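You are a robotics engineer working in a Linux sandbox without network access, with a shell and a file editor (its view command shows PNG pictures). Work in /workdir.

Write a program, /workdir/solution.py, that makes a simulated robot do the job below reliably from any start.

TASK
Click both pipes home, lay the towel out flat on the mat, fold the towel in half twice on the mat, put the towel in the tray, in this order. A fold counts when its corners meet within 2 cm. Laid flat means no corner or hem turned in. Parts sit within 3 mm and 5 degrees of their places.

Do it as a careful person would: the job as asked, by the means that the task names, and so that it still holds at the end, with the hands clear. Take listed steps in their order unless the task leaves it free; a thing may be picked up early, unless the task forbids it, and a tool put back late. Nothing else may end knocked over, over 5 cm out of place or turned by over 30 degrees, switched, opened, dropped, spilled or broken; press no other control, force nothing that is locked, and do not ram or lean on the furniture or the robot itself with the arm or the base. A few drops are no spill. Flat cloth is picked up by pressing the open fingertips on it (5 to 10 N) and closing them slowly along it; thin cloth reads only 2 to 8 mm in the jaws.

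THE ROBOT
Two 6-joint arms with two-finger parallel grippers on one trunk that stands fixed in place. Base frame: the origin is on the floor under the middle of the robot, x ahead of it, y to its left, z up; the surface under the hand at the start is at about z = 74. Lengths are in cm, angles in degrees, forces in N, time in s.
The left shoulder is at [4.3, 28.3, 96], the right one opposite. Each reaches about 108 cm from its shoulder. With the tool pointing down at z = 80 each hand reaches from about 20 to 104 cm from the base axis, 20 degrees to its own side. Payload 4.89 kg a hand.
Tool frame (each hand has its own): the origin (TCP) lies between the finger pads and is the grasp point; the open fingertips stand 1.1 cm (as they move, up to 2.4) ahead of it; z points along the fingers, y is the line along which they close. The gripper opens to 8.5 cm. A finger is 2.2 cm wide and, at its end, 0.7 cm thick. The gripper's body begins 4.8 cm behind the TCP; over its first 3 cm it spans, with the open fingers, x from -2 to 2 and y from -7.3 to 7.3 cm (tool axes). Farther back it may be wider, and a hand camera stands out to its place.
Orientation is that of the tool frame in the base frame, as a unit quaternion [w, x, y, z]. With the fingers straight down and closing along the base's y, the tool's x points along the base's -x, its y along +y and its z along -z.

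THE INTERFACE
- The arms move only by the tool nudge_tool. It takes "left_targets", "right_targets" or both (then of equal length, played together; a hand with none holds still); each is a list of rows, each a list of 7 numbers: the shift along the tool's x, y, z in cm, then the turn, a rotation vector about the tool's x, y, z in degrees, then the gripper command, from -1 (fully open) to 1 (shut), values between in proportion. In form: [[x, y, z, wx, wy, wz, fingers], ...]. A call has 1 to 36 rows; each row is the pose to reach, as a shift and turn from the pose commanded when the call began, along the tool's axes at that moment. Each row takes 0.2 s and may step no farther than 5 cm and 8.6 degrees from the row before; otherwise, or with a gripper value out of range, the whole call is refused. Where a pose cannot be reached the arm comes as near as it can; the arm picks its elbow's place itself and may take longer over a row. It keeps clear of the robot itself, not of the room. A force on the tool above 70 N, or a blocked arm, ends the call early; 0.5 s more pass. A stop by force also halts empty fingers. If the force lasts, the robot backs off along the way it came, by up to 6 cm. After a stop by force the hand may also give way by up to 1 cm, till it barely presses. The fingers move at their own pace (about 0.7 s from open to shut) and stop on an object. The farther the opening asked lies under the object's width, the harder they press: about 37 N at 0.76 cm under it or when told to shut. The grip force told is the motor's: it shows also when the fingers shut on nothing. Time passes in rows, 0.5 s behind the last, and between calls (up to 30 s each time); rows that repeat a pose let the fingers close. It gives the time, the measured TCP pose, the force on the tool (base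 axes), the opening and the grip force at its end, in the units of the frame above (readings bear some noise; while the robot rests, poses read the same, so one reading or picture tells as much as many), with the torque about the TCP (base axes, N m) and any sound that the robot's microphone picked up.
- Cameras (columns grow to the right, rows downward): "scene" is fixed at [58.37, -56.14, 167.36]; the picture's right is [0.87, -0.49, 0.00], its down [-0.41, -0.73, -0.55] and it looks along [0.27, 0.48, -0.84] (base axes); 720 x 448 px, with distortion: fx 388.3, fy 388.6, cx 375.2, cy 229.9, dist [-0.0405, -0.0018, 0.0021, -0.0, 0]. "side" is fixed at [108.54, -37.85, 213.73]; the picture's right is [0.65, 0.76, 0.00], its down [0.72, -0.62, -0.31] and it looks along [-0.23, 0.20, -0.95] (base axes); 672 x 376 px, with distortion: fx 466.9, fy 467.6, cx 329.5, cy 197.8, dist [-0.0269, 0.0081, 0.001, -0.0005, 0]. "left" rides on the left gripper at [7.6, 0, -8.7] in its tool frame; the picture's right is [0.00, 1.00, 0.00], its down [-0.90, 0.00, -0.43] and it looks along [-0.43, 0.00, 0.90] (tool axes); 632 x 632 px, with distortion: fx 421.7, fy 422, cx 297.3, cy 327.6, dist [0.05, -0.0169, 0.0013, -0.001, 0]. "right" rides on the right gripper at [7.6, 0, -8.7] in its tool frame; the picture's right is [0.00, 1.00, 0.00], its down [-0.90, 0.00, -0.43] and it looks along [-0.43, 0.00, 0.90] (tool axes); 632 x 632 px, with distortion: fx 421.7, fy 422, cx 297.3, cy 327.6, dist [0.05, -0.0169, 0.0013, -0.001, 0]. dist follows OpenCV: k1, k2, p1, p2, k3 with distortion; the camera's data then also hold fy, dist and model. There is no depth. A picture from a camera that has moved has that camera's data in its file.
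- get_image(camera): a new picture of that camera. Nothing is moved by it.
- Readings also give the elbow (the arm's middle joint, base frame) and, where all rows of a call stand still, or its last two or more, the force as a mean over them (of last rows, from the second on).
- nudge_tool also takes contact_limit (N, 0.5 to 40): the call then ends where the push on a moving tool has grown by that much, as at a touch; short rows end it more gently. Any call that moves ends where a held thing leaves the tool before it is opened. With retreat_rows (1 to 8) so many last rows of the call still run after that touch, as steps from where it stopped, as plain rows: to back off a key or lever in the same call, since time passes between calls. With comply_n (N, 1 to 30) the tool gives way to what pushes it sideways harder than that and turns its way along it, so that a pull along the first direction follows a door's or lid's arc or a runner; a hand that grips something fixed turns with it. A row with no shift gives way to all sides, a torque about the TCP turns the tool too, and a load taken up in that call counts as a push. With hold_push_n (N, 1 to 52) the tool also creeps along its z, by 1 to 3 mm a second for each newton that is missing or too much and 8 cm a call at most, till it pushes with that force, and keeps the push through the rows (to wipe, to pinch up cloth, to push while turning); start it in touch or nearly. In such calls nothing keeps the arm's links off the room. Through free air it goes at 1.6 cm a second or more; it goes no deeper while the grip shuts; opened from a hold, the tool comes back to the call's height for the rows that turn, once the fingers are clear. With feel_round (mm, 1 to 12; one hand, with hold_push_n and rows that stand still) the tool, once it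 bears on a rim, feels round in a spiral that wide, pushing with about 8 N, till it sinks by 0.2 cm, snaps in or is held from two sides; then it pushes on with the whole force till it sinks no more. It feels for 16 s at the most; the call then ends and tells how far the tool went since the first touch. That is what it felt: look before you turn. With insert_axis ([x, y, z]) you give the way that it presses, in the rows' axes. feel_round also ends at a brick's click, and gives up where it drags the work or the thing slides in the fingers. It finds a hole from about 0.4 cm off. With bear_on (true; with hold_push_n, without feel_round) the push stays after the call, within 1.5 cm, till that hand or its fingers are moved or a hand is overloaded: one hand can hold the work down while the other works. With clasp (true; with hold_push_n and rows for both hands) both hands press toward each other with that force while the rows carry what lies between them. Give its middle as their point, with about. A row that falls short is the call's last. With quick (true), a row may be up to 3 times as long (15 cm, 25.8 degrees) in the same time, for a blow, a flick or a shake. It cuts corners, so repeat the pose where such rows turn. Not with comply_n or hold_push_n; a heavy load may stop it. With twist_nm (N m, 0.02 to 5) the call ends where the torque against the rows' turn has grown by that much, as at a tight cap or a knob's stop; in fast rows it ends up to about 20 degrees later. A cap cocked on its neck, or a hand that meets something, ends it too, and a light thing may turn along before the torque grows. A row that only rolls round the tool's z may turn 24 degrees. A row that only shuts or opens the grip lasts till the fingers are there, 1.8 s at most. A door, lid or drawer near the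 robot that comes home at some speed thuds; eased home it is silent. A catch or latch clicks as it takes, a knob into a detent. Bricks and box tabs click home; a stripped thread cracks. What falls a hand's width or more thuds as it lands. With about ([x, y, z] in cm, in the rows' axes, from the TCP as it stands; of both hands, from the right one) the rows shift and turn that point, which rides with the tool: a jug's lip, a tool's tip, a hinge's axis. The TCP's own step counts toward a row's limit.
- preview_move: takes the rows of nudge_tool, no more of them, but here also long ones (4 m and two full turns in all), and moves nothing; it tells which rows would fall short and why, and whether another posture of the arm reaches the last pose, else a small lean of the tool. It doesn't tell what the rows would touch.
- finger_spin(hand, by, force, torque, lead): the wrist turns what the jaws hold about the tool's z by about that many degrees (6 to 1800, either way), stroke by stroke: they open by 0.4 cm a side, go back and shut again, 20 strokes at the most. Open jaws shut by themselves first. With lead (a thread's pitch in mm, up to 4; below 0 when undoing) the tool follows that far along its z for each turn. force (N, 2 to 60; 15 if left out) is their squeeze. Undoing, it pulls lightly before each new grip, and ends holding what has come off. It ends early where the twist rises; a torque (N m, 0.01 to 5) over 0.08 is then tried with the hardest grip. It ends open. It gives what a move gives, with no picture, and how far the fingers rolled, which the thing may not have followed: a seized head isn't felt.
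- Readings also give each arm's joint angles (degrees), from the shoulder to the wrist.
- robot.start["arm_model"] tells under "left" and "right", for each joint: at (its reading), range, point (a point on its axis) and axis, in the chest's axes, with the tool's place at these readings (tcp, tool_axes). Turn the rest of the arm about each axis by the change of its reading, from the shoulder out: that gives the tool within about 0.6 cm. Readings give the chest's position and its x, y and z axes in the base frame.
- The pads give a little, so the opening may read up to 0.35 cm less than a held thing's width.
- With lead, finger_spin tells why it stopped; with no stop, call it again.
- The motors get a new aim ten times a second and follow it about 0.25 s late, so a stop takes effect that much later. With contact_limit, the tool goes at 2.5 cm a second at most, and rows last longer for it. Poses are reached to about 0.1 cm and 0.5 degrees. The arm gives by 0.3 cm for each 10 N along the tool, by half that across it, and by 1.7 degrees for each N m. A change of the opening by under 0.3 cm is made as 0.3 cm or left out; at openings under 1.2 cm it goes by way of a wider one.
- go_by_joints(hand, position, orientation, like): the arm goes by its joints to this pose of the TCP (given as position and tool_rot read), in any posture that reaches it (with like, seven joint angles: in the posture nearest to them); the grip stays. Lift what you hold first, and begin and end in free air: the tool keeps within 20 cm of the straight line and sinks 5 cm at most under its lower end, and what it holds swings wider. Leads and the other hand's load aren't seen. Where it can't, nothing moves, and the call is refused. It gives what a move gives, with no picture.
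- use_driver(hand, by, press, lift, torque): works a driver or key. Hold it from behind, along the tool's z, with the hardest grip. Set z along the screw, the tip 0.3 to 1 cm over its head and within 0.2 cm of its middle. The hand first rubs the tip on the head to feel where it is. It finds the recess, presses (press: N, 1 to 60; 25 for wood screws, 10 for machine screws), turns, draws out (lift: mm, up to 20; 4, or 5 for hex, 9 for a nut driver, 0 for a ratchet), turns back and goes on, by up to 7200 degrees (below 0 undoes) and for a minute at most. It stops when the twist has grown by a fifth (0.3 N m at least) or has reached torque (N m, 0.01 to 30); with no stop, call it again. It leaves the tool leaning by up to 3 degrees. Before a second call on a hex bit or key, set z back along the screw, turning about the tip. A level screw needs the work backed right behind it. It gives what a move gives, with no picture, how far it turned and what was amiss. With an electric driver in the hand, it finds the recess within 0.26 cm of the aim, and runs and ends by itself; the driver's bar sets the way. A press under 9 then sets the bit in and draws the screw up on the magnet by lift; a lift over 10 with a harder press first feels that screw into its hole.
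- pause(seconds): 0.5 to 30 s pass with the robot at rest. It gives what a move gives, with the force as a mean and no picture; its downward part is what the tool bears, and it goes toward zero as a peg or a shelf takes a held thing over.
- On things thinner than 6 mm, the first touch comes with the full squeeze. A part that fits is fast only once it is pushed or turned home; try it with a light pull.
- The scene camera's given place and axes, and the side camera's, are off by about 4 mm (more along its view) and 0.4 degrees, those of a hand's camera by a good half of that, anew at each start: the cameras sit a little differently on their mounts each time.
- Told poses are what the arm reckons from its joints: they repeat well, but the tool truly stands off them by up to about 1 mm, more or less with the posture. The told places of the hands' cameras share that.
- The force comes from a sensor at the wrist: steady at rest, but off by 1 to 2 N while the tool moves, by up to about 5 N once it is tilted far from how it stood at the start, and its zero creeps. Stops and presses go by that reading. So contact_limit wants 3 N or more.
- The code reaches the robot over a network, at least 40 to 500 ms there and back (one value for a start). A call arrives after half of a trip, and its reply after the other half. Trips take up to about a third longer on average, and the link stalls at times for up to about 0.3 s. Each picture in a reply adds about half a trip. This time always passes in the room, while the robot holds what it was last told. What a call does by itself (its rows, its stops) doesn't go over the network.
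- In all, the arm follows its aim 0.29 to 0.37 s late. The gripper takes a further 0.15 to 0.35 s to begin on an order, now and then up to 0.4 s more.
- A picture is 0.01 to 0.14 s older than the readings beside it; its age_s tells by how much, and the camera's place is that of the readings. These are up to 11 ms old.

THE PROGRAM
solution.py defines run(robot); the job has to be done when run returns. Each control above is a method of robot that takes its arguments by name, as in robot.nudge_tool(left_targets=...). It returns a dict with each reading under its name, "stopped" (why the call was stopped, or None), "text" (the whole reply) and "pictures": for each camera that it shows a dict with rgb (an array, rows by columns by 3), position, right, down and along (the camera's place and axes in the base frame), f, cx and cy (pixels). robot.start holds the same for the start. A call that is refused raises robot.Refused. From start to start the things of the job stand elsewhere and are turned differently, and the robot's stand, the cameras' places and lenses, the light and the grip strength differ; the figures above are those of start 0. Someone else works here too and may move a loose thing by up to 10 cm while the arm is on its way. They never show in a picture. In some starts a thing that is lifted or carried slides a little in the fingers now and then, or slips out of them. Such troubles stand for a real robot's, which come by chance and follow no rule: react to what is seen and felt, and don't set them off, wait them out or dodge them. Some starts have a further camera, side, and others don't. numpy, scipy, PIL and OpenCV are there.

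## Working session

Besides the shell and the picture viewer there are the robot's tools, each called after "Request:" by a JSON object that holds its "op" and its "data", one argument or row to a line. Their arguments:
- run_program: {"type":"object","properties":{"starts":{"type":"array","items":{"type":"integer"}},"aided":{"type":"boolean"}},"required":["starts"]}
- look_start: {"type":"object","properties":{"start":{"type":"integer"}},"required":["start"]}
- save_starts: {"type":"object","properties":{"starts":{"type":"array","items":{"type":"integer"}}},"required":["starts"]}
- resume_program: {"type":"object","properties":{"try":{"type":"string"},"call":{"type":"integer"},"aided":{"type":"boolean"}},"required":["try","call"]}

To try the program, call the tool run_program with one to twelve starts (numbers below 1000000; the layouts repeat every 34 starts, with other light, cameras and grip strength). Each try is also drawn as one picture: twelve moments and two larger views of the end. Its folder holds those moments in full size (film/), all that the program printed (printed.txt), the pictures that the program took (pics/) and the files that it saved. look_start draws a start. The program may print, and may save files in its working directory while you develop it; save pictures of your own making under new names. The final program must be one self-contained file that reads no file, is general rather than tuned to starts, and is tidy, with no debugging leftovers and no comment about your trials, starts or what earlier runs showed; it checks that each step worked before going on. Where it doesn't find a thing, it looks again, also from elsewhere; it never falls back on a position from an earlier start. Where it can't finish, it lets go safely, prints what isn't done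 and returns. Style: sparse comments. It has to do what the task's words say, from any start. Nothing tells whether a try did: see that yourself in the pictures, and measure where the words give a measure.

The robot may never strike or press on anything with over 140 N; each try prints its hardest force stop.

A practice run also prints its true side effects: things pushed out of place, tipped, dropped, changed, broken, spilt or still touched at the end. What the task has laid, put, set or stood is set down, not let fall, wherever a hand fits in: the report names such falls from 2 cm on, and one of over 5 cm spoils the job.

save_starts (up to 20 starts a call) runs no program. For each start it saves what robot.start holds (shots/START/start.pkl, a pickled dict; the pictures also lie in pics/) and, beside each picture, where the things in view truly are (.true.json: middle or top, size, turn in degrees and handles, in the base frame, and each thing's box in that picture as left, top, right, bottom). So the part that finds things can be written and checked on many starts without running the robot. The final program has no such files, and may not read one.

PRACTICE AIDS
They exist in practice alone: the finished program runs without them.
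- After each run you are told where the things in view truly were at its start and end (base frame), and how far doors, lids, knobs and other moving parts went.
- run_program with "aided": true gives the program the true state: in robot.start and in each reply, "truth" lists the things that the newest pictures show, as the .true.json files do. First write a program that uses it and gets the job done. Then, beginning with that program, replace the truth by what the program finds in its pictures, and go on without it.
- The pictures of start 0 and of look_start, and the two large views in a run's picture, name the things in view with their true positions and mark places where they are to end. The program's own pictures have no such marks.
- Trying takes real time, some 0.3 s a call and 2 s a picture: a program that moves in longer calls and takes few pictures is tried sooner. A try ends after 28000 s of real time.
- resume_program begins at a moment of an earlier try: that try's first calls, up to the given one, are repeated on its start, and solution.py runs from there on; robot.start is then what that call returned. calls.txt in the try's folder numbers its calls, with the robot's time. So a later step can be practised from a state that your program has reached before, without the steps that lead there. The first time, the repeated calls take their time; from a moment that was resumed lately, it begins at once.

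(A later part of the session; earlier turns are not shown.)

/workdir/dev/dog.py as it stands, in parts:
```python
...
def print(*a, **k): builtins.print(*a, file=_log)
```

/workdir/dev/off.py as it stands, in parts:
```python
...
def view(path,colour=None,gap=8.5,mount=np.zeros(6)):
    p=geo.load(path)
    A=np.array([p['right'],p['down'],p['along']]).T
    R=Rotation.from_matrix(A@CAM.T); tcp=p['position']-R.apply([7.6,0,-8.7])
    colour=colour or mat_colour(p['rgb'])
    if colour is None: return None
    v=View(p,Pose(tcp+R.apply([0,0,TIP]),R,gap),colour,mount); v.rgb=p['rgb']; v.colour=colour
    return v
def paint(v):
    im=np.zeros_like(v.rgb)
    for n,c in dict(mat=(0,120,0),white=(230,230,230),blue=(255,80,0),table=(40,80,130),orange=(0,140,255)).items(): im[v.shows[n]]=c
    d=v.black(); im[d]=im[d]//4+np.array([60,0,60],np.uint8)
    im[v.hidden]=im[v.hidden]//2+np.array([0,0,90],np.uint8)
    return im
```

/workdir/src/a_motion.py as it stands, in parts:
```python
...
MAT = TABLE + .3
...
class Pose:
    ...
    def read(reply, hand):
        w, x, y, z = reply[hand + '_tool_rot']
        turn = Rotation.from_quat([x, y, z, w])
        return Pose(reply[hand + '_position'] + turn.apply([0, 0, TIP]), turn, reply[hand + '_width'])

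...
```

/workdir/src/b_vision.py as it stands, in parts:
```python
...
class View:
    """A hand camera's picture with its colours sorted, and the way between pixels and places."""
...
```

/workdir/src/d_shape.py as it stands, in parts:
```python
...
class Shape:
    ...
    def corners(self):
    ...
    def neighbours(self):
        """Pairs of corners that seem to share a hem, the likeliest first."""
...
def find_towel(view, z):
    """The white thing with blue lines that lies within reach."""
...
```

```bash
cd /workdir; cat src/b_vision.py
```

```text
# ---------------------------------------------------------------- pictures

# Colours as log(R/G), log(B/G), less the same for the mat.
TINTS = {'mat': (0, 0), 'white': (.38, .16), 'blue': (.2, .42), 'table': (.62, -.08), 'orange': (1.1, -.75)}


def tint_of(rgb):
    smooth = cv2.GaussianBlur(rgb.astype(np.float32), (0, 0), .9) + 1
    return np.log(smooth[..., ::2] / smooth[..., 1:2]), smooth[..., 1]


def mat_colour(rgb):
    """The tint and brightness of the greenest large area, or None."""
    tint, light = tint_of(rgb[:rgb.shape[0] * 6 // 10])
    pale = tint[..., 0] + .5 * tint[..., 1]
    lit = light > 35
    if lit.mean() < .3:
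        return None
    green = lit & (np.abs(pale - np.percentile(pale[lit], 6)) < .1)
    if green.mean() < .08 or np.median(pale[green]) > -.2:
        return None
    return np.median(tint[green], 0), float(np.median(light[green]))


def outlines(mask, least):
    found = cv2.findContours(mask.astype(np.uint8), cv2.RETR_EXTERNAL, cv2.CHAIN_APPROX_NONE)[0]
    return [c[:, 0].astype(float) for c in found if cv2.contourArea(c) >= least]


def opened(mask, size):
    kernel = cv2.getStructuringElement(cv2.MORPH_ELLIPSE, (size, size))
    return cv2.morphologyEx(mask.astype(np.uint8), cv2.MORPH_OPEN, kernel) > 0


def cylinder(start, end, radius):
    axis = unit(end - start)
    first = unit(np.cross(axis, (.6, .8, .1)))
    ring = radius * np.array([np.cos(a) * first + np.sin(a) * np.cross(axis, first) for a in np.arange(0, 6.28, .2)])
    return np.vstack([start + ring, end + ring])


class View:
    """A hand camera's picture with its colours sorted, and the way between pixels and places."""

    def __init__(self, picture, hand_pose, colour, mount):
        self.hand = hand_pose
        self.lens = np.array([[picture['f'], 0, picture['cx']], [0, picture.get('fy', picture['f']), picture['cy']], [0, 0, 1.]])
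        self.bend = np.array(picture.get('dist', [0] * 5), float)
        self.told = np.array(picture['position'], float), np.array([picture[k] for k in ('right', 'down', 'along')], float).T
        self.position, self.axes = self.mounted(mount)
        tint, light = tint_of(picture['rgb'])
        self.tint, self.light = tint - colour[0], light / colour[1]
        nearest = np.argmin([np.sum((self.tint - t) ** 2, -1) for t in TINTS.values()], 0)
        self.shows = {name: (nearest == i) & (self.light > .12) for i, name in enumerate(TINTS)}
        self.hidden = self.fingers()

    def mounted(self, mount):
        position, axes = self.told
        return position + axes @ mount[:3], axes @ Rotation.from_rotvec(mount[3:], degrees=True).as_matrix()

    def fingers(self):
        inner = self.hand.gap / 2 - .15
        reach = 1.2 + 1.3 * np.sqrt(max(1 - (self.hand.gap / WIDE) ** 2, 0))
        mask = np.zeros(self.light.shape, np.uint8)
        for side in (1, -1):
            shape = [(x, side * y, z) for x in (-1.2, 1.2) for y, z in ((inner, reach), (inner + 1.1, reach), (inner, -4))]
            shape += [(x, side * (inner + 3.6), -3) for x in (-2, 2)]
            mask |= self.silhouette(self.hand.tcp + self.hand.turn.apply(shape))
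        mask[-8:] = 1
        return mask > 0

    def pixels(self, points):
        local = (np.reshape(points, (-1, 3)) - self.position) @ self.axes
        local[:, 2] = np.maximum(local[:, 2], .5 * np.hypot(local[:, 0], local[:, 1]))
        return cv2.projectPoints(local, np.zeros(3), np.zeros(3), self.lens, self.bend)[0].reshape(-1, 2)

    def rays(self, pixels):
        flat = cv2.undistortPoints(np.array(pixels, float).reshape(-1, 1, 2), self.lens, self.bend).reshape(-1, 2)
        return np.column_stack([flat, np.ones(len(flat))])

    def places(self, pixels, z, mount=None):
        position, axes = (self.position, self.axes) if mount is None else self.mounted(mount)
        rays = self.rays(pixels) @ axes.T
        return position[:2] + rays[:, :2] * ((z - position[2]) / np.minimum(rays[:, 2:], -.05))

    def silhouette(self, points):
        hull = cv2.convexHull(np.round(self.pixels(points) * 16).astype(np.int32))
        return cv2.fillConvexPoly(np.zeros(self.light.shape, np.uint8), hull, 1, shift=4) > 0

    def sample(self, image, points):
        """The image's values at these places; nan where they are out of sight."""
        column, row = np.round(self.pixels(points)).astype(int).T
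        inside = (column >= 0) & (column < image.shape[1]) & (row >= 0) & (row < image.shape[0])
        column, row = column * inside, row * inside
        return np.where(inside & ~self.hidden[row, column], image[row, column], np.nan)

    def cut_off(self, outline):
        """Which points of an outline lie at the picture's border or at the fingers."""
        blind = np.pad(self.hidden[1:-1, 1:-1], 1, constant_values=True).astype(np.uint8)
        column, row = outline.astype(int).T
        return cv2.dilate(blind, np.ones((7, 7), np.uint8))[row, column] > 0

    def from_above(self, image, middle, half, z, cell):
        """The image as it lies on a level square; rows run along x and columns along y."""
        steps = np.arange(-half, half + cell / 2, cell)
        x, y = np.meshgrid(middle[0] + steps, middle[1] + steps, indexing='ij')
        where = self.pixels(np.stack([x, y, np.full_like(x, z)], -1)).reshape(*x.shape, 2).astype(np.float32)
        return cv2.remap(image.astype(np.float32), where, None, cv2.INTER_LINEAR)

    def black(self):
        small = cv2.resize(self.light, None, fx=.25, fy=.25, interpolation=cv2.INTER_AREA)
        ground = cv2.morphologyEx(small, cv2.MORPH_CLOSE, cv2.getStructuringElement(cv2.MORPH_ELLIPSE, (41, 41)))
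        return (self.light < .4 * cv2.resize(ground, self.light.shape[::-1])) & ~self.shows['orange']

    def sockets(self):
        """The middles of the empty sockets: black upright rings on the white tray."""
        found = []
        for outline in outlines(opened(self.black() & ~self.hidden, 3), 120):
            if self.cut_off(outline).mean() > .1:
                continue
            rim = self.places(outline, SOCKET_TOP)
            away = unit(rim.mean(0) - self.position[:2])
            middle = rim.mean(0) + away * (np.max((rim - rim.mean(0)) @ away) - SOCKET_RADIUS)
            for _ in range(3):
                far = rim[(rim - middle) @ away > -.2]
                if len(far) >= 12:
                    middle = least_squares(lambda c: np.linalg.norm(far - c[:2], axis=1) - c[2], [*middle, SOCKET_RADIUS],
                                           loss='soft_l1', f_scale=.05).x[:2]
            model = self.silhouette(cylinder(at_height(middle, TRAY_FLOOR), at_height(middle, SOCKET_TOP), SOCKET_RADIUS))
            blob = cv2.fillConvexPoly(np.zeros(model.shape, np.uint8), cv2.convexHull(outline.astype(np.int32)), 1) > 0
            if ((model & blob).sum() > .75 * (model | blob).sum() and self.shows['orange'][model].mean() < .05
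                    and self.share(self.shows['white'], middle, 2.3, TRAY_FLOOR + .4) > .4):
                found.append(middle)
        return found

    def rim(self, near, z):
        """The best match near a place for a pipe's two concentric edges, and how much of them shows."""
        cell, half, search = .04, 3.2, 45
        shades = np.dstack([np.log(self.light), self.tint])
        patch = cv2.GaussianBlur(self.from_above(shades, near, half, z, cell), (0, 0), 1.2)
        slope_x, slope_y = np.gradient(patch, axis=(0, 1))
        score, centre = 0, len(patch) // 2
        directions = [heading(a) for a in range(0, 360, 8)]
        for x, y in directions:
            edge = np.linalg.norm(slope_x * x + slope_y * y, axis=-1) - np.linalg.norm(slope_x * y - slope_y * x, axis=-1)
            edge = np.tanh(np.maximum(edge, 0) / .05)
            for radius in (PIPE_BORE, PIPE_RADIUS):
                i, j = centre + round(radius * x / cell), centre + round(radius * y / cell)
                score = score + edge[i - search:i + search + 1, j - search:j + search + 1]
        score = cv2.GaussianBlur(score, (0, 0), 1) / (2 * len(directions))
        best = np.array(np.unravel_index(score.argmax(), score.shape))
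        return near + (best - search) * cell, float(score.max())

    def orange_blobs(self):
        return outlines(opened(self.shows['orange'] & ~self.hidden, 5), 80)

    def pipes(self):
        """The middles of the upright pipes."""
        found = []
        for outline in self.orange_blobs():
            middle, match = self.rim(self.places(outline.mean(0), PIPE_TOP - .3)[0], PIPE_TOP)
            body = self.silhouette(cylinder(at_height(middle, PIPE_TOP - 2), at_height(middle, PIPE_TOP), PIPE_RADIUS))
            if (match > .72 and body.any() and self.shows['orange'][body].mean() > .15 and self.hidden[body].mean() < .2
                    and all(length(middle - other) > 1.5 for other in found)):
                found.append(middle)
        return found

    def in_socket(self, pipe):
        return self.share(self.shows['white'], pipe, 2.3, TRAY_FLOOR + .4) > .4

    def share(self, mask, middle, radius, z):
        """How much of a level circle shows in the mask."""
        ring = [at_height(middle + radius * heading(a), z) for a in range(0, 360, 10)]
        return float(np.mean(np.nan_to_num(self.sample(mask, ring))))


class Eyes:
    def __init__(self, robot, arms):
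        self.robot, self.arms = robot, arms
        self.colour = {}
        self.mount = {hand: np.zeros(6) for hand in HANDS}

    def look(self, hand):
        """A view from this hand; None as long as its camera hasn't seen the mat, which sets the colours."""
        picture = self.robot.get_image(camera=hand)['pictures'][hand]
        self.colour[hand] = self.colour.get(hand) or mat_colour(picture['rgb'])
        return self.colour[hand] and View(picture, self.arms.actual(hand), self.colour[hand], self.mount[hand])

    def calibrate(self, hand, views):
        """Finds how the camera sits on its mount, from the pipes and sockets in several views."""
        tracks = []
        for view in views:
            for z, found in ((SOCKET_TOP, view.sockets()), (PIPE_TOP, view.pipes())):
                for middle in found:
                    track = next((t for t in tracks if t['z'] == z and length(t['at'] - middle) < 1.2), None)
                    if track is None:
                        tracks.append(track := {'z': z, 'at': middle, 'seen': []})
                    track['seen'].append((view, view.pixels(at_height(middle, z))))
        tracks = [t for t in tracks if len(t['seen']) > 1]

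        def misfit(mount):
            places = [np.array([view.places(pixel, t['z'], mount)[0] for view, pixel in t['seen']]) for t in tracks]
            return np.concatenate([mount / .25] + [(p - p.mean(0)).ravel() / .04 for p in places])

        self.mount[hand] = least_squares(misfit, np.zeros(6), loss='soft_l1', f_scale=2).x
```

```bash
cd /workdir; cat src/c_pipes.py src/d_shape.py
```

```text
# ---------------------------------------------------------------- pipes

def nearest(places, to, within):
    best = min(places, key=lambda p: length(p - to), default=None)
    return best if best is not None and length(best - to) < within else None


class Worker:
    def __init__(self, arms, eyes):
        self.arms, self.eyes = arms, eyes

    def view_from(self, hand, pose):
        self.arms.go(hand, in_reach(hand, pose))
        return self.eyes.look(hand)


class PipeFitter(Worker):
    HAND = 'right'
    LOOKOUTS = [(74, -22, 104), (76, -42, 104), (76, 0, 106), (86, -30, 108), (64, -30, 106)]
    GRIP_HEIGHT = PIPE_TOP - 1.9
    GAP = 4.4

    def __init__(self, arms, eyes):
        super().__init__(arms, eyes)
        self.clicked = 0

    def survey(self):
        """Empty sockets, loose pipes and pipes that stand in a socket."""
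        self.arms.lift_clear(86)
        sockets, loose, placed = [], [], []
        for place in self.LOOKOUTS:
            view = self.view_from(self.HAND, Pose.down(place))
            if not view:
                continue
            sockets += [s for s in view.sockets() if nearest(sockets, s, 3) is None]
            for pipe in view.pipes():
                if nearest(loose + placed, pipe, 2) is None:
                    (placed if view.in_socket(pipe) else loose).append(pipe)
            if len(sockets) + len(placed) >= 2 and len(loose) + len(placed) >= 2:
                break
        print('survey', np.round(sockets, 2).tolist(), np.round(loose, 2).tolist(), np.round(placed, 2).tolist())
        return sockets, loose, placed

    def calibrate(self, middle):
        spots = [(-45, 10), (0, 15), (45, 10)]
        views = [self.view_from(self.HAND, Pose.down(at_height(middle, PIPE_TOP + rise), yaw)) for yaw, rise in spots]
        self.eyes.calibrate(self.HAND, views)
        print('mount', np.round(self.eyes.mount[self.HAND], 2))

    def grip_pose(self, pipe):
        options = [Pose.down(at_height(pipe, self.GRIP_HEIGHT), 0, pitch, self.GAP) for pitch in range(0, 36, 3)]
        pose = next((p for p in options if spare_reach(self.HAND, p.raised(6)) > 1.5), options[-1])
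        return pose.but(shift=at_height(.9 * pose.along[:2], 1.1 * length(pose.along[:2])))

    def take(self, pipe):
        """Takes an upright pipe; gives the way from the fingertips to its top, or None."""
        arms, hand = self.arms, self.HAND
        way = [self.grip_pose(pipe).raised(10)]
        for _ in range(4):
            arms.go(hand, *way, self.grip_pose(pipe).raised(5))
            seen = nearest(self.eyes.look(hand).pipes(), pipe, 3)
            print(' pipe', np.round(pipe, 2), None if seen is None else np.round(seen, 2))
            if seen is None:
                return None
            moved, pipe, way = length(seen - pipe), seen, []
            if moved < .8:
                break
        grip = self.grip_pose(pipe)
        arms.settle(hand, grip.raised(3), grip, step=1.5)
        offset = at_height(pipe, PIPE_TOP) - arms.actual(hand).tip
        arms.go(hand, grip.but(gap=0), rest=2)
        arms.show('gripped')
        arms.go(hand, grip.but(gap=0).raised(2), grip.but(gap=0).raised(5.5), step=1.2)
        arms.show('lifted')
        if abs(arms.width(hand) - 2 * PIPE_RADIUS) > .4:
            arms.go(hand, arms.pose[hand].but(gap=self.GAP), rest=2)
            return None
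        return offset * (1, 0, 1)

    def insert(self, socket, offset):
        """Carries the held pipe to the socket and presses it home; tells whether it clicked."""
        arms, hand = self.arms, self.HAND
        held = arms.pose[hand]
        over = lambda place, rise: held.but(tip=at_height(place, PIPE_TOP + rise) - offset)
        for _ in range(4):
            arms.go(hand, over(socket + (3, 0), 5.5), step=2.5)
            seen = nearest(self.eyes.look(hand).sockets(), socket, 4)
            print(' socket', np.round(socket, 2), None if seen is None else np.round(seen, 2))
            if seen is None:
                return False
            moved, socket = length(seen - socket), seen
            if moved < .8:
                break
        arms.settle(hand, over(socket, 5), over(socket, 2.1), step=2)
        self.eyes.look(hand)
        arms.show('over')
        clicks = arms.clicks
        arms.go(hand, over(socket, -.6), step=.4, rest=0, contact_limit=5)
        arms.show('touch')
        if arms.actual(hand).tip[2] > over(socket, .6).tip[2]:
            arms.push([hand], 10, feel_round=5)
            arms.show('felt')
        for newtons in (15, 25, 35):
            if arms.clicks > clicks:
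                break
            arms.push([hand], newtons, rows=5)
            arms.show('pushed')
        arms.go(hand, arms.pose[hand].but(gap=self.GAP), rest=2)
        arms.go(hand, arms.pose[hand].raised(7), step=2)
        return arms.clicks > clicks

    def run(self):
        sockets, loose, placed = self.survey()
        if sockets:
            self.calibrate(np.mean(sockets + loose, 0))
        for _ in range(4):
            if not (sockets and loose):
                break
            socket, pipe = max(sockets, key=lambda s: s[1]), max(loose, key=lambda p: p[1])
            offset = self.take(pipe)
            if offset is not None:
                self.clicked += self.insert(socket, offset)
            sockets, loose, placed = self.survey()
        return self.clicked


# ---------------------------------------------------------------- the towel's outline

SPACING = .1


def fit_line(points):
    dx, dy, x, y = cv2.fitLine(np.float32(points), cv2.DIST_HUBER, .1, .01, .01).ravel().astype(float)
    return np.array([x, y]), np.array([dx, dy])


def crossing(first, second):
    (p, u), (q, v) = first, second
    return p + u * np.linalg.lstsq(np.column_stack([u, -v]), q - p, rcond=None)[0][0]


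class Corner:
    """A right angle in the outline. edge[hand] leads to the corner that the other hand would take."""

    def __init__(self, index, at, edge):
        self.index, self.at, self.edge = index, at, edge
        self.run, self.blue, self.doubt = {}, {}, 0.


class Shape:
    """The towel's outline on a level plane, counter-clockwise."""

    def __init__(self, view, outline, z):
        self.view, self.z = view, z
        inside = cv2.drawContours(np.zeros(view.light.shape, np.uint8), [outline.astype(np.int32)], 0, 1, -1) > 0
        blueness = view.tint[..., 1]
        self.blue = inside & (blueness > np.median(blueness[inside]) + .04)
        ridges = cv2.morphologyEx(blueness, cv2.MORPH_TOPHAT, np.ones((21, 21), np.uint8))
        self.striped = float(opened(self.blue & (ridges > .06), 3)[inside].mean())
        cut = view.cut_off(outline)
        points = view.places(gaussian_filter1d(outline, 1.2, axis=0, mode='wrap'), z)
        if cv2.contourArea(np.float32(points), oriented=True) < 0:
            points, cut = points[::-1], cut[::-1]
        along = np.concatenate([[0], np.cumsum(np.linalg.norm(np.diff(points, axis=0), axis=1))])
        steps = np.arange(0, along[-1], SPACING)
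        self.points = np.column_stack([np.interp(steps, along, column) for column in points.T])
        self.cut = np.interp(steps, along, cut) > 0
        self.area = cv2.contourArea(np.float32(self.points))
        self.middle = (self.points.min(0) + self.points.max(0)) / 2
        self.whole = self.cut.mean() < .02

    def stretch(self, index, start, end):
        steps = np.arange(round(start / SPACING), round(end / SPACING), 1 if end > start else -1)
        return self.points[(index + steps) % len(self.points)]

    def corners(self):
        back, ahead = (np.roll(self.points, k, 0) - self.points for k in (18, -18))
        inner = np.degrees(np.arctan2(ahead[:, 0] * back[:, 1] - ahead[:, 1] * back[:, 0], np.sum(ahead * back, 1))) % 360
        sharpest = (inner == minimum_filter1d(inner, 31, mode='wrap')) & (inner < 125)
        found = []
        for index in np.flatnonzero(sharpest & ~maximum_filter1d(self.cut, 31, mode='wrap')):
            lines = {hand: fit_line(self.stretch(index, .4 * SIDE[hand], 2.6 * SIDE[hand])) for hand in HANDS}
            at = crossing(*lines.values())
            edge = {hand: way * np.sign((point - at) @ way) for hand, (point, way) in lines.items()}
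            if abs(edge['left'] @ edge['right']) > .42 or length(at - self.points[index]) > .55:
                continue
            found.append(self.describe(Corner(index, at, edge)))
        return found

    def blue_share(self, corner, hand, alongs, inwards):
        places = [at_height(corner.at + a * corner.edge[hand] + i * corner.edge[OTHER[hand]], self.z)
                  for a in alongs for i in inwards]
        return float(np.mean(np.nan_to_num(self.view.sample(self.blue, places))))

    def describe(self, corner):
        for hand, way in corner.edge.items():
            onward = self.stretch(corner.index, 0, TOWEL * SIDE[hand])
            bend = np.abs((onward[15:] - onward[:-15]) @ left_of(way)) > .6
            corner.run[hand] = SPACING * (15 + (np.argmax(bend) if bend.any() else len(bend)))
            corner.blue[hand] = self.blue_share(corner, hand, np.arange(1, 2.6, .2), (.15, .3)) > .25
        patch = np.arange(1, 2.5, .15)
        corner.doubt = 25 * abs(corner.edge['left'] @ corner.edge['right']) + 30 * self.blue_share(corner, 'left', patch, patch)
        return corner

    def neighbours(self):
        """Pairs of corners that seem to share a hem, the likeliest first."""
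        corners, ranked = self.corners(), []
        for left in corners:
            for right in corners:
                hem = (right.index - left.index) % len(self.points) * SPACING
                if length(left.at - right.at) < 9 or hem > 1.25 * TOWEL:
                    continue
                ways = np.diff(self.stretch(left.index, 1, hem - 1)[::10], axis=0)
                winding = sum(max(abs(wrap(angle_of(b) - angle_of(a))) - 8, 0) for a, b in zip(ways, ways[1:]))
                shown = sum(min(run, 6) for c in (left, right) for run in c.run.values())
                rank = (min(hem, 2 * TOWEL - hem) + shown - winding / 15 - left.doubt - right.doubt
                        - 12 * (left.blue['left'] != right.blue['right']))
                print('   pair', left.at.round(1), right.at.round(1), 'hem', round(hem), 'wind', round(winding), 'doubt', round(left.doubt), round(right.doubt), 'rank', round(rank))
                ranked.append((rank, {'left': left, 'right': right}))
        return [pair for _, pair in sorted(ranked, key=lambda item: -item[0])]

    def quad(self):
        """The corners of the four-sided figure that fits best, counter-clockwise from the near left."""
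        corners = cv2.boxPoints(cv2.minAreaRect(np.float32(self.points))).astype(float)
        corners = corners[np.argsort([wrap(angle_of(c - corners.mean(0)) - 270) for c in corners])]
        for _ in range(3):
            lines = []
            for start, end in zip(corners, np.roll(corners, -1, 0)):
                way, offsets = unit(end - start), self.points - start
                near = (np.abs(offsets @ left_of(way)) < 2.5) & (np.abs(offsets @ way / length(end - start) - .5) < .42)
                lines.append(fit_line(self.points[near]) if near.sum() > 20 else (start, way))
            corners = np.array([crossing(lines[i - 1], lines[i]) for i in range(4)])
        return corners

    def strays(self, quad):
        """How far the outline falls short of the figure, and how far it stands out of it."""
        figure = np.float32(quad)
        outside = max(-cv2.pointPolygonTest(figure, tuple(map(float, p)), True) for p in self.points[::3])
        border = np.vstack([np.linspace(a, b, 30) for a, b in zip(quad, np.roll(quad, -1, 0))])
        short = max(-cv2.pointPolygonTest(np.float32(self.points), tuple(map(float, p)), True) for p in border)
        return short, outside


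def sides_of(quad):
    return np.linalg.norm(np.roll(quad, -1, 0) - quad, axis=1)


def find_towel(view, z):
    """The white thing with blue lines that lies within reach."""
    cloth = opened((view.shows['white'] | view.shows['blue']) & ~view.hidden, 5)
    found = []
    for outline in outlines(cv2.erode(cloth.astype(np.uint8), np.ones((3, 3), np.uint8)), 1500):
        shape = Shape(view, outline, z)
        print('   blob', np.round(shape.middle, 1), round(shape.area), round(shape.striped, 3), shape.whole)
        if shape.striped > .01 and 20 < shape.area < 1.3 * TOWEL ** 2 and 55 < shape.middle[0] < 104:
            found.append(shape)
    return max(found, key=lambda shape: shape.area * min(shape.striped, .05), default=None)


def find_mat(view):
    outline = max(outlines(opened(view.shows['mat'] & ~view.hidden, 7), 5000), key=len, default=None)
    if outline is not None:
        middle, size, _ = cv2.minAreaRect(np.float32(view.places(outline, MAT)))
        if min(size) > TOWEL + 4 and view.cut_off(outline).mean() < .15:
            return np.array(middle)
```

```bash
cd /workdir; cat src/e_towel.py
```

```text
# ---------------------------------------------------------------- towel

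def pair(middle, z, angle, span, pitch=(0, 0), lean=0., gap=0.):
    """Two hands on a line square to `angle`, closing along `angle`, their fingers pointing `lean` degrees that way."""
    poses = {}
    for hand, inward in zip(HANDS, pitch):
        tip = at_height(middle + SIDE[hand] * heading(angle + 90) * span / 2, z)
        poses[hand] = Pose.down(tip, angle - 90 * SIDE[hand], inward, gap).but(lean=lean * heading(angle))
    return poses


def reachable(poses):
    return {hand: in_reach(hand, pose) for hand, pose in poses.items()}


class Folder(Worker):
    CORNER_GAP, FROM_HEM, FROM_SIDE = 2.7, 1.7, 2.0

    def __init__(self, arms, eyes):
        super().__init__(arms, eyes)
        self.mat = None
        self.shape = None

    # ---- looking

    def look_over(self, place, height=108, z=MAT + .2):
        arms = self.arms
        arms.lift_clear(84)
        arms.move({'left': in_reach('left', Pose.down(at_height(place - (4.5, 0), height))), 'right': PARK['right']}, rest=2)
        view = self.eyes.look('left')
        if view and self.mat is None:
            self.mat = find_mat(view)
        return view and find_towel(view, z)

    def survey(self):
        """Finds the mat and the whole outline of the towel."""
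        first = np.array([79., 0.]) if self.mat is None else self.mat
        for offset in ((0, 0), (0, 30), (0, -25), (-12, 15), (10, 15), (0, 50)):
            shape = self.look_over(first + offset)
            for _ in range(2):
                if shape and not (shape.whole and length(shape.middle - self.arms.pose['left'].tip[:2]) < 14):
                    shape = self.look_over(shape.middle + (2, 0), 104, MAT)
            if shape and self.mat is not None:
                self.shape = shape
                return shape
        raise GiveUp('the towel or the mat is not in sight')

    def measure(self, long, short, slack):
        """The towel's corners if it lies as a rectangle of this size, else None."""
        quad = self.shape.quad()
        sides, strays = sides_of(quad), self.shape.strays(quad)
        print('measure', np.round(quad, 1).tolist(), 'sides', np.round(sides, 1), 'diag', round(length(quad[0] - quad[2]), 1),
              round(length(quad[1] - quad[3]), 1), 'strays', np.round(strays, 1), 'area', round(self.shape.area))
        wanted = np.array([long, short] * 2 if sides[0] > sides[1] else [short, long] * 2)
        return quad if np.abs(sides - wanted).max() < slack and max(strays) < slack else None

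    # ---- handling cloth

    def holds(self, hands=HANDS):
        return all(self.arms.width(hand) > .08 for hand in hands)

    def press(self, poses, newtons, **options):
        arms = self.arms
        arms.move(each(poses, shift=(0, 0, 5)), each(poses, shift=(0, 0, 1.8)), rest=0)
        for _ in range(2):
            arms.move(each(poses, shift=(0, 0, -1)), step=.5, rest=0, contact_limit=4)
            if all(arms.pose[hand].tip[2] < pose.tip[2] + 1 for hand, pose in poses.items()):
                break
        arms.push(poses, newtons, **options)

    def pinch(self, poses, newtons, drift=np.zeros(3)):
        """Presses the open fingertips on the cloth and shuts them; `drift` is the hand's shift for each cm of closing."""
        arms = self.arms
        self.press(poses, newtons)
        gap = max(pose.gap for pose in poses.values())
        gaps = [*np.arange(gap - .35, 1.25, -.35), 0, 0, 0]
        rows = {hand: [arms.pose[hand].but(gap=g, shift=drift * (gap - max(g, .6))) for g in gaps] for hand in poses}
        arms.play(rows, hold_push_n=newtons, insert_axis=arms.downward(poses))
        arms.move({hand: arms.pose[hand].raised(1.6) for hand in poses}, step=.8)
        for hand in poses:
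            arms.adopt(hand)
        arms.show('pinched')
        return self.holds(poses)

    def let_go(self, gap=2.6):
        """Opens the jaws and draws the fingers out along their length."""
        arms = self.arms
        arms.move(each(arms.pose, gap=gap), rest=1)
        out = {hand: pose.but(shift=-4.5 * pose.along) for hand, pose in arms.pose.items()}
        arms.move(out, each(out, shift=(0, 0, 5)), step=2.5, rest=0)

    def carry(self, *way, **options):
        self.arms.move(*[reachable(poses) for poses in way], **options)
        self.arms.show('carried')
        return self.holds()

    def drag_down(self, start, travel, angle, span, pitch, leg, floor, lean):
        """Lowers the hanging cloth so that its hem touches first and is drawn out flat behind the hands."""
        course = ((0, leg + .3, 25), (.43, leg - 1.3, 25), (.67, .62 * leg, 28), (.86, 3.6, .85 * lean), (1, 1.4, lean))
        return self.carry(*[pair(start - share * travel * heading(angle), floor + rise, angle, span, pitch, slant)
                            for share, rise, slant in course], step=2.2)

    # ---- laying out

    def corner_pose(self, hand, corner):
        hem, side = corner.edge[hand], corner.edge[OTHER[hand]]
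        tip = at_height(corner.at + self.FROM_HEM * side + self.FROM_SIDE * hem, TABLE + .2)
        options = [Pose.down(tip, angle_of(side), pitch, self.CORNER_GAP) for pitch in range(22, 42, 3)]
        usable = [p for p in options if spare_reach(hand, p.raised(6)) > 1.5 and abs(angle_of(side)) < 135]
        return usable[0] if usable else None

    def sight_corner(self, hand, corner):
        """Hovers over the corner and finds it again from close by."""
        for _ in range(3):
            pose = self.corner_pose(hand, corner)
            if pose is None:
                return None
            side = corner.edge[OTHER[hand]]
            hover = in_reach(hand, pose.but(shift=at_height(4 * side, 9), gap=WIDE, lean=-12 * side))
            self.arms.go(hand, hover)
            shape = find_towel(self.eyes.look(hand), TABLE + .3)
            alike = [c for c in (shape.corners() if shape else []) if c.edge[hand] @ corner.edge[hand] > .6]
            seen = min(alike, key=lambda c: length(c.at - corner.at), default=None)
            print(' corner', hand, corner.at.round(1), seen and (seen.at.round(1), round(angle_of(seen.edge[OTHER[hand]])), seen.run))
            if seen is None or length(seen.at - corner.at) > 5:
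                return None
            moved, corner = length(seen.at - corner.at), seen
            if moved < 1.5:
                break
        return corner

    def take_corner(self, hand, corner):
        for _ in range(2):
            corner = corner and self.sight_corner(hand, corner)
            pose = corner and self.corner_pose(hand, corner)
            if not pose:
                return False
            if self.pinch({hand: pose}, 7):
                return True
        return False

    def open_pleat(self, hand, corner):
        """Holds the corner down while the other hand draws the hem tight."""
        arms, other = self.arms, OTHER[hand]
        hem, side = corner.edge[hand], corner.edge[other]
        spot = corner.at + 1.3 * side + hem
        held = arms.pose[other]
        out = lambda distance: in_reach(other, held.but(tip=at_height(spot + distance * hem, TABLE + 4)))
        self.press({hand: in_reach(hand, Pose.down(at_height(spot, TABLE + .1), angle_of(side), 0, 0))}, 7, bear_on=True)
        arms.go(other, held.raised(2.5), out(TOWEL - 9.5), step=2, rest=0)
        arms.go(other, out(TOWEL - 2), step=.5, rest=0, contact_limit=3)
        arms.show('taut')
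        arms.go(other, arms.pose[other].but(shift=at_height(-2 * hem, -1.5)), rest=0)
        arms.go(hand, arms.pose[hand].raised(3), step=1.5, rest=0)

    def hang(self, x, z, pitch, span):
        return {hand: Pose.down((self.mat[0] + x, self.mat[1] + SIDE[hand] * span / 2, z), 0, pitch, 0) for hand in HANDS}

    def spread(self, corners):
        """Takes the towel by two neighbouring corners and draws it out on the mat."""
        arms = self.arms
        first, second = sorted(HANDS, key=lambda hand: -min(corners[hand].run[hand], 7) + .1 * SIDE[hand])
        arms.move({second: PARK[second], first: arms.pose[first].but(tip=at_height(
            corners[first].at + (-6, 12 * SIDE[first]), 94))}, rest=0)
        if not self.take_corner(first, corners[first]):
            return False
        corner = corners[second]
        if corner.run[second] < 5.5:
            corner = self.sight_corner(second, corner)
            if corner:
                self.open_pleat(second, corner)
        if not self.take_corner(second, corner):
            return False
        top = MAT + TOWEL + 2.7
        span = TOWEL - 2 * self.FROM_SIDE - self.CORNER_GAP - 2
        if not self.carry(each(arms.pose, shift=(0, -2, 13)), self.hang(1, top, 30, span), step=3):
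            return False
        arms.move(reachable(self.hang(1, top, 30, span + 7)), step=.25, rest=0, contact_limit=3)
        span = length(arms.pose['left'].tip - arms.pose['right'].tip) - .8
        print('span', round(span, 1))
        if not (self.carry(self.hang(18, top - 1, 35, span), step=3, rest=3) and self.carry(
                self.hang(15, top - 6, 30, span), self.hang(-5, MAT + 8.7, 25, span), self.hang(-10, MAT + 2.2, 25, span),
                self.hang(-11.5, MAT + 1.1, 25, span), step=2.5, rest=0)):
            return False
        arms.move(self.hang(-12, MAT + .2, 25, span - .6), step=.5, rest=0, contact_limit=3)
        arms.push(HANDS, 5)
        rows = {hand: [arms.pose[hand].but(gap=gap, shift=(0, SIDE[hand] * gap * .55, 0))
                       for gap in (1.3, 1.3, 1.65, 2, 2.35, 2.7, 3.05, 3.4)] for hand in HANDS}
        arms.play(rows, hold_push_n=5, insert_axis=arms.downward(HANDS))
        arms.move(each(arms.pose, shift=(0, 0, 2)), step=.7, rest=0)
        return True

    def stretch(self, quad, index):
        """Presses two opposite corners and draws them apart till the diagonal has its length."""
        ends = dict(zip(HANDS, sorted(quad[[index, index + 2]], key=lambda c: -c[1])))
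        way = unit(ends['left'] - ends['right'])
        pull = float(np.clip((TOWEL * 2 ** .5 + .9 - length(ends['left'] - ends['right'])) / 2, .5, 1.6))
        poses = reachable({hand: Pose.down(at_height(end - SIDE[hand] * 1.7 * way, MAT + .1), wrap(angle_of(way) + 90, 180), 0, 0)
                           for hand, end in ends.items()})
        self.arms.move(reachable(each(poses, shift=(0, 0, 12))), rest=0)
        self.press(poses, 4)
        apart = {hand: pose.but(shift=at_height(SIDE[hand] * pull * way, 0)) for hand, pose in self.arms.pose.items()}
        self.arms.move(apart, step=.25, hold_push_n=4, insert_axis=self.arms.downward(HANDS))
        self.arms.show('stretched')
        self.arms.move(each(self.arms.pose, shift=(0, 0, 2)), step=.7, rest=0)

    def smooth(self):
        """Squares up a towel that lies open; gives its corners once it is flat."""
        for tries_left in (2, 1, 0):
            quad = self.measure(TOWEL, TOWEL, 2.5)
            if quad is None:
                return None
            diagonals = [length(quad[i] - quad[i + 2]) for i in (0, 1)]
            if not tries_left or (abs(diagonals[0] - diagonals[1]) < .7 and self.shape.strays(quad)[0] < .9):
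                break
            self.stretch(quad, int(np.argmin(diagonals)))
            self.survey()
        return self.measure(TOWEL, TOWEL, 1.4)

    def lay_out(self):
        for attempt in range(4):
            self.survey()
            quad = self.smooth()
            if quad is not None:
                return quad
            pairs = [p for p in self.shape.neighbours() if all(self.corner_pose(hand, p[hand]) for hand in HANDS)]
            if not pairs or not self.spread(pairs[0]):
                return None
        return None

    # ---- folding

    def fold(self, middle, angle, span, gap, newtons, pitch, lay_angle):
        """Pinches the middle line with both hands, lifts it till both halves hang and lays them down together."""
        arms = self.arms
        poses = pair(middle, MAT + .1, angle, span, pitch, 0, gap)
        arms.move(pair(middle, 88, angle, span + 8, (10, 10), 0, gap), rest=0)
        if not self.pinch(poses, newtons):
            return False
        span = length(arms.pose['left'].tip - arms.pose['right'].tip)
        leg = TOWEL / 2 - gap / 2
        start, top = self.mat + 11.5 * heading(lay_angle), MAT + leg + 3
        turning = [pair(middle + share * (start - middle), top, angle + share * (lay_angle - angle), span, pitch, 25 * share)
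                   for share in (0, .5, 1)]
        if not (self.carry(*turning, step=2.2, rest=2)
                and self.drag_down(start, 21, lay_angle, span, pitch, leg, MAT, 45)):
            return False
        self.let_go(1.5 if gap < 5 else 2.6)
        return True

    def fold_once(self, quad):
        left, right = (quad[0] + quad[3]) / 2, (quad[1] + quad[2]) / 2
        if not self.fold((left + right) / 2, angle_of(left - right) - 90, length(left - right) - 4, 4, 7, (0, 0), -45):
            return None
        self.survey()
        return self.measure(TOWEL, TOWEL / 2, 1.8)

    def fold_again(self, quad):
        ends = np.roll(quad, -int(np.argmin(sides_of(quad)[:2])), 0)
        angle = wrap(angle_of(ends[2] + ends[3] - ends[0] - ends[1]), 180)
        width = (length(ends[0] - ends[1]) + length(ends[2] - ends[3])) / 2
        if not self.fold(quad.mean(0), angle, width - 4.5, 6, 10, (20, 5), 0):
            return None
        self.survey()
        return self.measure(TOWEL / 2, TOWEL / 2, 2)

    def stow(self, quad, basin, basin_angle):
        """Takes the folded towel by its fold and lays it in the tray."""
        arms = self.arms
        spine, angle = (quad[0] + quad[1]) / 2, angle_of(quad[0] - quad[1]) - 90
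        span, gap, way = length(quad[0] - quad[1]) - 5, 3.2, heading(angle)
        poses = pair(spine + .6 * way, MAT + .1, angle, span, (15, 10), 6, gap)
        arms.move(each(pair(spine, 88, angle, span + 8, (15, 10), 6, gap)), rest=0)
        if not self.pinch(poses, 5, at_height(way / 2, 0)):
            return False
        leg, pitch = TOWEL / 2 - 2.2, (25, 0)
        top, start = TABLE + leg + 6, basin + 8.5 * heading(basin_angle)
        if not (self.carry(each(arms.pose, shift=at_height(3 * way, 4)), pair(spine + 11 * way, MAT + leg + 1.5, angle, span, (15, 10), 15),
                           pair(spine + 11 * way, top, angle, span, (15, 10), 20), pair(start, top, basin_angle, span, pitch, 25), step=2.3, rest=3)
                and self.drag_down(start, 14.5, basin_angle, span, pitch, leg - .5, TRAY_FLOOR + .2, 32)):
            return False
        self.let_go()
        return True
```

```bash
cd /workdir; for f in dev/b.sh dev/mk.sh dev/dog.py dev/hook.py dev/r_towel.py dev/r_pipes.py dev/mock.py /tmp/mk.py dev/off.py dev/last.sh; do echo "#### $f"; cat $f; done
```

```text
#### dev/b.sh
#!/bin/bash
cd /workdir; dev/mk.sh ${2:-2400} src/[a-y]_*.py dev/hook.py $1
#### dev/mk.sh
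#!/bin/bash
# usage: mk.sh seconds files...
w=$1; shift
( echo "WATCH=$w"; cat /workdir/dev/dog.py; cat "$@" ) > /workdir/solution.py
python3 -m py_compile /workdir/solution.py && ! grep -n "while " /workdir/solution.py | grep -v '#' | grep -E "^\s*[0-9]+:\s*while "
#### dev/dog.py
import os, threading
def _bark():
    say('WATCHDOG', flush=True); os._exit(3)
_dog = threading.Timer(WATCH, _bark); _dog.daemon = True; _dog.start()
import builtins
_log = open('log.txt', 'w', buffering=1)
say = builtins.print
def print(*a, **k): builtins.print(*a, file=_log)
#### dev/hook.py

def _show(s, tag=''):
    l = s.reply
    print(tag, 't', l['clock'], *[f"| {h[0]} {np.round(s.actual(h).tip,2).tolist()} F{l[h+'_wrist_force']} w{l[h+'_width']}" for h in HANDS if s.pose[h].tip[2] < 97], l.get('heard') or '', l.get('stopped') or '')
Arms.show = _show
_look = Eyes.look
_seen = {}
def _spy(self, hand):
    get = self.robot.get_image
    class R:
        def get_image(_, **k):
            r = get(**k); self.last = r; return r
    real, self.robot = self.robot, R()
    try: v = _look(self, hand)
    finally: self.robot = real
    out = []; n = {}
    for t in self.last.get('truth', []):
        n[t['name']] = n.get(t['name'], 0) + 1
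        if t['name'] == 'towel':
            C = np.array(t['own_corners']); d = (t['own_corners'], 'top', t['top_z'], 'D', [round(length(C[i] - C[j]), 1) for i, j in ((0,1),(1,2),(2,3),(3,0),(0,2),(1,3))])
        else: d = (t.get('centre') or t.get('top'), t.get('tilt'), t.get('yaw'))
        key = (t['name'], str(d))
        if key not in _seen: out.append(f"{t['name']} {d}")
        _seen[key] = 1
    if out: print('      TRUTH', self.arms.reply['clock'], ' ; '.join(out))
    return v
Eyes.look = _spy
_play = Arms.play
def _play2(self, rows, **o):
    ok = _play(self, rows, **o)
    if not ok and 'as much as was asked' not in str(self.reply['stopped']): print('   NOT ARRIVED', self.reply['clock'], self.reply['stopped'], {h: np.round(self.actual(h).tip - p[-1].tip, 1).tolist() for h, p in rows.items()})
    if self.reply.get('heard'): print('   HEARD', self.reply['clock'], self.reply['heard'])
    return ok
Arms.play = _play2
#### dev/r_towel.py
def run(robot):
    arms = Arms(robot); eyes = Eyes(robot, arms)
    arms.lift_clear(100)
    arms.go('right', Pose.down((74, -22, 104))); eyes.look('right')
    f = Folder(arms, eyes)
    q = f.lay_out()
    if q is not None: q = f.fold_once(q)
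    if q is not None: q = f.fold_again(q)
    if q is not None:
        f.stow(q, np.array([73.1, -32.8]), 0)
        arms.move({'left': PARK['left'], 'right': Pose.down((70, -33, 98))}); eyes.look('right')
    say('done', q is not None)
#### dev/r_pipes.py
def run(robot):
    arms = Arms(robot); eyes = Eyes(robot, arms)
    arms.lift_clear(100)
    n = PipeFitter(arms, eyes).run()
    say('clicked', n)
#### dev/mock.py
"""Kinematic stand-in for the robot: catches crashes before a real try."""
import pickle, numpy as np, sys, runpy, os
from scipy.spatial.transform import Rotation
sys.path.insert(0,'/workdir/dev'); import geo
class Mock:
    class Refused(Exception): pass
    def __init__(s, pics):
        s.start=pickle.load(open('/workdir/shots/0/start.pkl','rb')); s.r={k:v for k,v in s.start.items() if k!='pictures'}; s.pics=pics; s.n=0
    def nudge_tool(s, **k):
        r=dict(s.r); r['stopped']=None; r['heard']='snap' if k.get('hold_push_n',0)>12 else None
        for h in ('left','right'):
            T=k.get(h+'_targets')
            if not T: continue
            assert 1<=len(T)<=36
            A=np.array([[0]*7]+T,float)
            assert np.linalg.norm(np.diff(A[:,:3],axis=0),axis=1).max()<=5, 'step'
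            R_=Rotation.from_rotvec(A[:,3:6],degrees=True); assert np.degrees((R_[1:]*R_[:-1].inv()).magnitude()).max()<=8.6,'turn'
            w,x,y,z=r[h+'_tool_rot']; R=Rotation.from_quat([x,y,z,w])
            r[h+'_position']=(r[h+'_position']+R.apply(T[-1][:3])).tolist()
            x,y,z,w=(R*R_[-1]).as_quat(); r[h+'_tool_rot']=[w,x,y,z]
            r[h+'_width']=max((1-T[-1][6])*4.25,s.thick); r['clock']=round(s.r['clock']+.2*len(T)+.7,1)
        s.r=r; return r
    thick=2.2
    def pause(s,seconds): return s.r
    def get_image(s,camera):
        s.n+=1; return {'pictures':{camera:geo.load(s.pics(s,camera))}}
if __name__=='__main__':
    os.chdir('/tmp'); g=runpy.run_path('/workdir/solution.py')
    m=Mock(lambda s,c:'/workdir/runs/003_start0/pics/005_right.png'); g['run'](m); print(m.r['clock'],m.n)
#### /tmp/mk.py
import sys; sys.path.insert(0,'/workdir/dev')
from mock import *
os.chdir('/tmp'); g=runpy.run_path('/workdir/solution.py')
R='/workdir/runs/'
seq=[R+'003_start0/pics/000_right.png',R+'023_start0/pics/052_left.png']
H='/workdir/shots/16/pics/000_left.png'
G=g['run'].__globals__
m=Mock(lambda s,c:s.pic); m.thick=.2; m.pic=seq[0]
arms=G['Arms'](m); eyes=G['Eyes'](m,arms); eyes.look('right'); f=G['Folder'](arms,eyes)
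mv=arms.move
def chk(*goals,**k):
    for goal in goals:
        for h,p in goal.items():
            if G['spare_reach'](h,p)<1: print('REACH',h,p.tip.round(1),round(G['spare_reach'](h,p),1))
    return mv(*goals,**k)
arms.move=chk
G['View'].fingers=lambda self: np.zeros(self.light.shape,bool)
m.pic=seq[1]; f.survey(); q=f.smooth(); print(q is not None, m.r['clock'])
m.pic=H; f.survey(); pairs=f.shape.neighbours(); print(f.spread(pairs[0]), m.r['clock'])
m.pic=R+'023_start0/pics/073_left.png'; q=f.fold_once(q); print(m.r['clock'])
m.pic=R+'024_start2/pics/091_left.png'; q=f.fold_again(q); print(m.r['clock'])
print(f.stow(q,np.array([73.1,-32.8]),0), m.r['clock'])
#### dev/off.py
import sys,json,glob,re; sys.path.insert(0,'/workdir/dev')
import geo
for f in sorted(glob.glob('/workdir/src/[a-y]_*.py')): exec(open(f).read())
np.set_printoptions(precision=2,suppress=True,linewidth=200)
CAM=np.array([[0,-.9026,-.4305],[1,0,0],[0,-.4305,.9026]])
def view(path,colour=None,gap=8.5,mount=np.zeros(6)):
    p=geo.load(path)
    A=np.array([p['right'],p['down'],p['along']]).T
    R=Rotation.from_matrix(A@CAM.T); tcp=p['position']-R.apply([7.6,0,-8.7])
    colour=colour or mat_colour(p['rgb'])
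    if colour is None: return None
    v=View(p,Pose(tcp+R.apply([0,0,TIP]),R,gap),colour,mount); v.rgb=p['rgb']; v.colour=colour
    return v
def paint(v):
    im=np.zeros_like(v.rgb)
    for n,c in dict(mat=(0,120,0),white=(230,230,230),blue=(255,80,0),table=(40,80,130),orange=(0,140,255)).items(): im[v.shows[n]]=c
    d=v.black(); im[d]=im[d]//4+np.array([60,0,60],np.uint8)
    im[v.hidden]=im[v.hidden]//2+np.array([0,0,90],np.uint8)
    return im
#### dev/last.sh
#!/bin/bash
d=$(ls -d /workdir/runs/* | tail -1); cut -c1-${1:-190} $d/log.txt; python3 /workdir/dev/mont.py /workdir/dev/m.png ${2:-4} ${3:-400} $(ls $d/pics/*.png | grep -v /000_)
```

```bash
cd /workdir; dev/b.sh dev/r_towel.py 3000; python3 /tmp/mk.py 2>&1 | tail -8; cat /tmp/log.txt | cut -c1-200 | tail -30
```

```text
True 31.1
Traceback (most recent call last):
  File "/tmp/mk.py", line 19, in <module>
    m.pic=H; f.survey(); pairs=f.shape.neighbours(); print(f.spread(pairs[0]), m.r['clock'])
                                                                    ~~~~~^^^
IndexError: list index out of range
   blob [121.3  39.6] 739 0.0 False
   blob [121.2 -15. ] 1579 0.018 False
   blob [79.   2.1] 838 0.113 True
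   blob [ 76.5 -27.6] 181 0.001 False
measure [[64.5, 16.2], [64.7, -13.3], [93.4, -11.5], [93.5, 17.1]] sides [29.5 28.8 28.5 29. ] diag 40.0 41.9 strays [0.4 0.2] area 838
stretched t 11.2 | l [65.06, 15.66, 73.4] F[0.0, 0.0, 0.0] w0.2 | r [92.87, -10.97, 73.4] F[0.0, 0.0, 0.0] w0.2  
   blob [121.3  39.6] 739 0.0 False
   blob [121.2 -15. ] 1579 0.018 False
   blob [79.   2.1] 838 0.113 True
   blob [ 76.5 -27.6] 181 0.001 False
measure [[64.5, 16.2], [64.7, -13.3], [93.4, -11.5], [93.5, 17.1]] sides [29.5 28.8 28.5 29. ] diag 40.0 41.9 strays [0.4 0.2] area 838
stretched t 25.6 | l [65.06, 15.66, 73.4] F[0.0, 0.0, 0.0] w0.2 | r [92.87, -10.97, 73.4] F[0.0, 0.0, 0.0] w0.2  
   blob [121.3  39.6] 739 0.0 False
   blob [121.2 -15. ] 1579 0.018 False
   blob [79.   2.1] 838 0.113 True
   blob [ 76.5 -27.6] 181 0.001 False
measure [[64.5, 16.2], [64.7, -13.3], [93.4, -11.5], [93.5, 17.1]] sides [29.5 28.8 28.5 29. ] diag 40.0 41.9 strays [0.4 0.2] area 838
measure [[64.5, 16.2], [64.7, -13.3], [93.4, -11.5], [93.5, 17.1]] sides [29.5 28.8 28.5 29. ] diag 40.0 41.9 strays [0.4 0.2] area 838
   blob [95.9  4.1] 44 0.0 True
   blob [99.2 67.7] 661 0.028 False
   blob [76.  32.9] 273 0.124 True
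   blob [96.1  3.9] 44 0.0 True
   blob [99.4 67.9] 668 0.028 False
   blob [76.1 32.9] 275 0.124 True
   blob [96.1  3.9] 44 0.0 True
   blob [99.4 67.9] 668 0.028 False
   blob [76.1 32.9] 275 0.124 True
```

```bash
cd /workdir; cat > /tmp/t1.py <<'E'
exec(open('/workdir/dev/off.py').read())
c0=view('/workdir/runs/023_start0/pics/052_left.png').colour
for col in (None,c0):
    v=view('/workdir/shots/16/pics/000_left.png',col); print(v.colour)
    s=find_towel(v,MAT)
    print([ (c.at.round(1), c.run) for c in s.corners()])
    s.neighbours()
E
python3 /tmp/t1.py
```

```text
(array([-0.32, -0.35], dtype=float32), 119.28012084960938)
   blob [80.  67.4] 92 0.0 False
   blob [76.1 32.9] 279 0.125 True
   blob [52.  28.8] 44 0.0 False
[(array([79.8, 20.9]), {'left': np.float64(12.0), 'right': np.float64(9.700000000000001)}), (array([80.5, 44.9]), {'left': np.float64(7.2), 'right': np.float64(9.1)}), (array([74.2, 43. ]), {'left': np.float64(2.9000000000000004), 'right': np.float64(7.2)}), (array([66.2, 36.4]), {'left': np.float64(3.7), 'right': np.float64(10.5)})]
   pair [79.8 20.9] [80.5 44.9] hem 29 wind 237 doubt 4 23 rank 10
   pair [79.8 20.9] [74.2 43. ] hem 36 wind 299 doubt 4 8 rank -1
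   pair [80.5 44.9] [66.2 36.4] hem 19 wind 152 doubt 23 1 rank 7
   pair [74.2 43. ] [66.2 36.4] hem 12 wind 74 doubt 8 1 rank 17
   pair [66.2 36.4] [79.8 20.9] hem 24 wind 104 doubt 1 4 rank 34
(array([-0.34, -0.29], dtype=float32), 125.32687377929688)
   blob [80.1 67.4] 92 0.0 False
   blob [76.1 32.9] 275 0.124 True
[(array([79.7, 20.9]), {'left': np.float64(12.0), 'right': np.float64(9.700000000000001)}), (array([80.5, 44.8]), {'left': np.float64(7.1000000000000005), 'right': np.float64(9.0)}), (array([74.2, 42.9]), {'left': np.float64(3.0), 'right': np.float64(7.0)}), (array([66.2, 36.4]), {'left': np.float64(3.8000000000000003), 'right': np.float64(10.4)})]
   pair [79.7 20.9] [80.5 44.8] hem 29 wind 215 doubt 4 23 rank 11
   pair [79.7 20.9] [74.2 42.9] hem 36 wind 277 doubt 4 9 rank 0
   pair [80.5 44.8] [66.2 36.4] hem 19 wind 156 doubt 23 1 rank 5
   pair [74.2 42.9] [66.2 36.4] hem 12 wind 74 doubt 9 1 rank 16
   pair [66.2 36.4] [79.7 20.9] hem 24 wind 115 doubt 1 4 rank 33
```

```bash
cd /workdir; cat > /tmp/t1.py <<'E'
exec(open('/workdir/dev/off.py').read())
c0=view('/workdir/runs/023_start0/pics/052_left.png').colour
v=view('/workdir/shots/16/pics/000_left.png',c0)
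a=paint(v)
View.fingers=lambda self: np.zeros(self.light.shape,bool)
v=view('/workdir/shots/16/pics/000_left.png',c0); find_towel(v,MAT)
cv2.imwrite('/workdir/dev/m.png',np.hstack([v.rgb[...,::-1],a,paint(v)]))
E
python3 /tmp/t1.py
```

```text
   blob [96.1  3.9] 44 0.0 True
   blob [99.4 67.9] 668 0.028 False
   blob [76.1 32.9] 275 0.124 True
```

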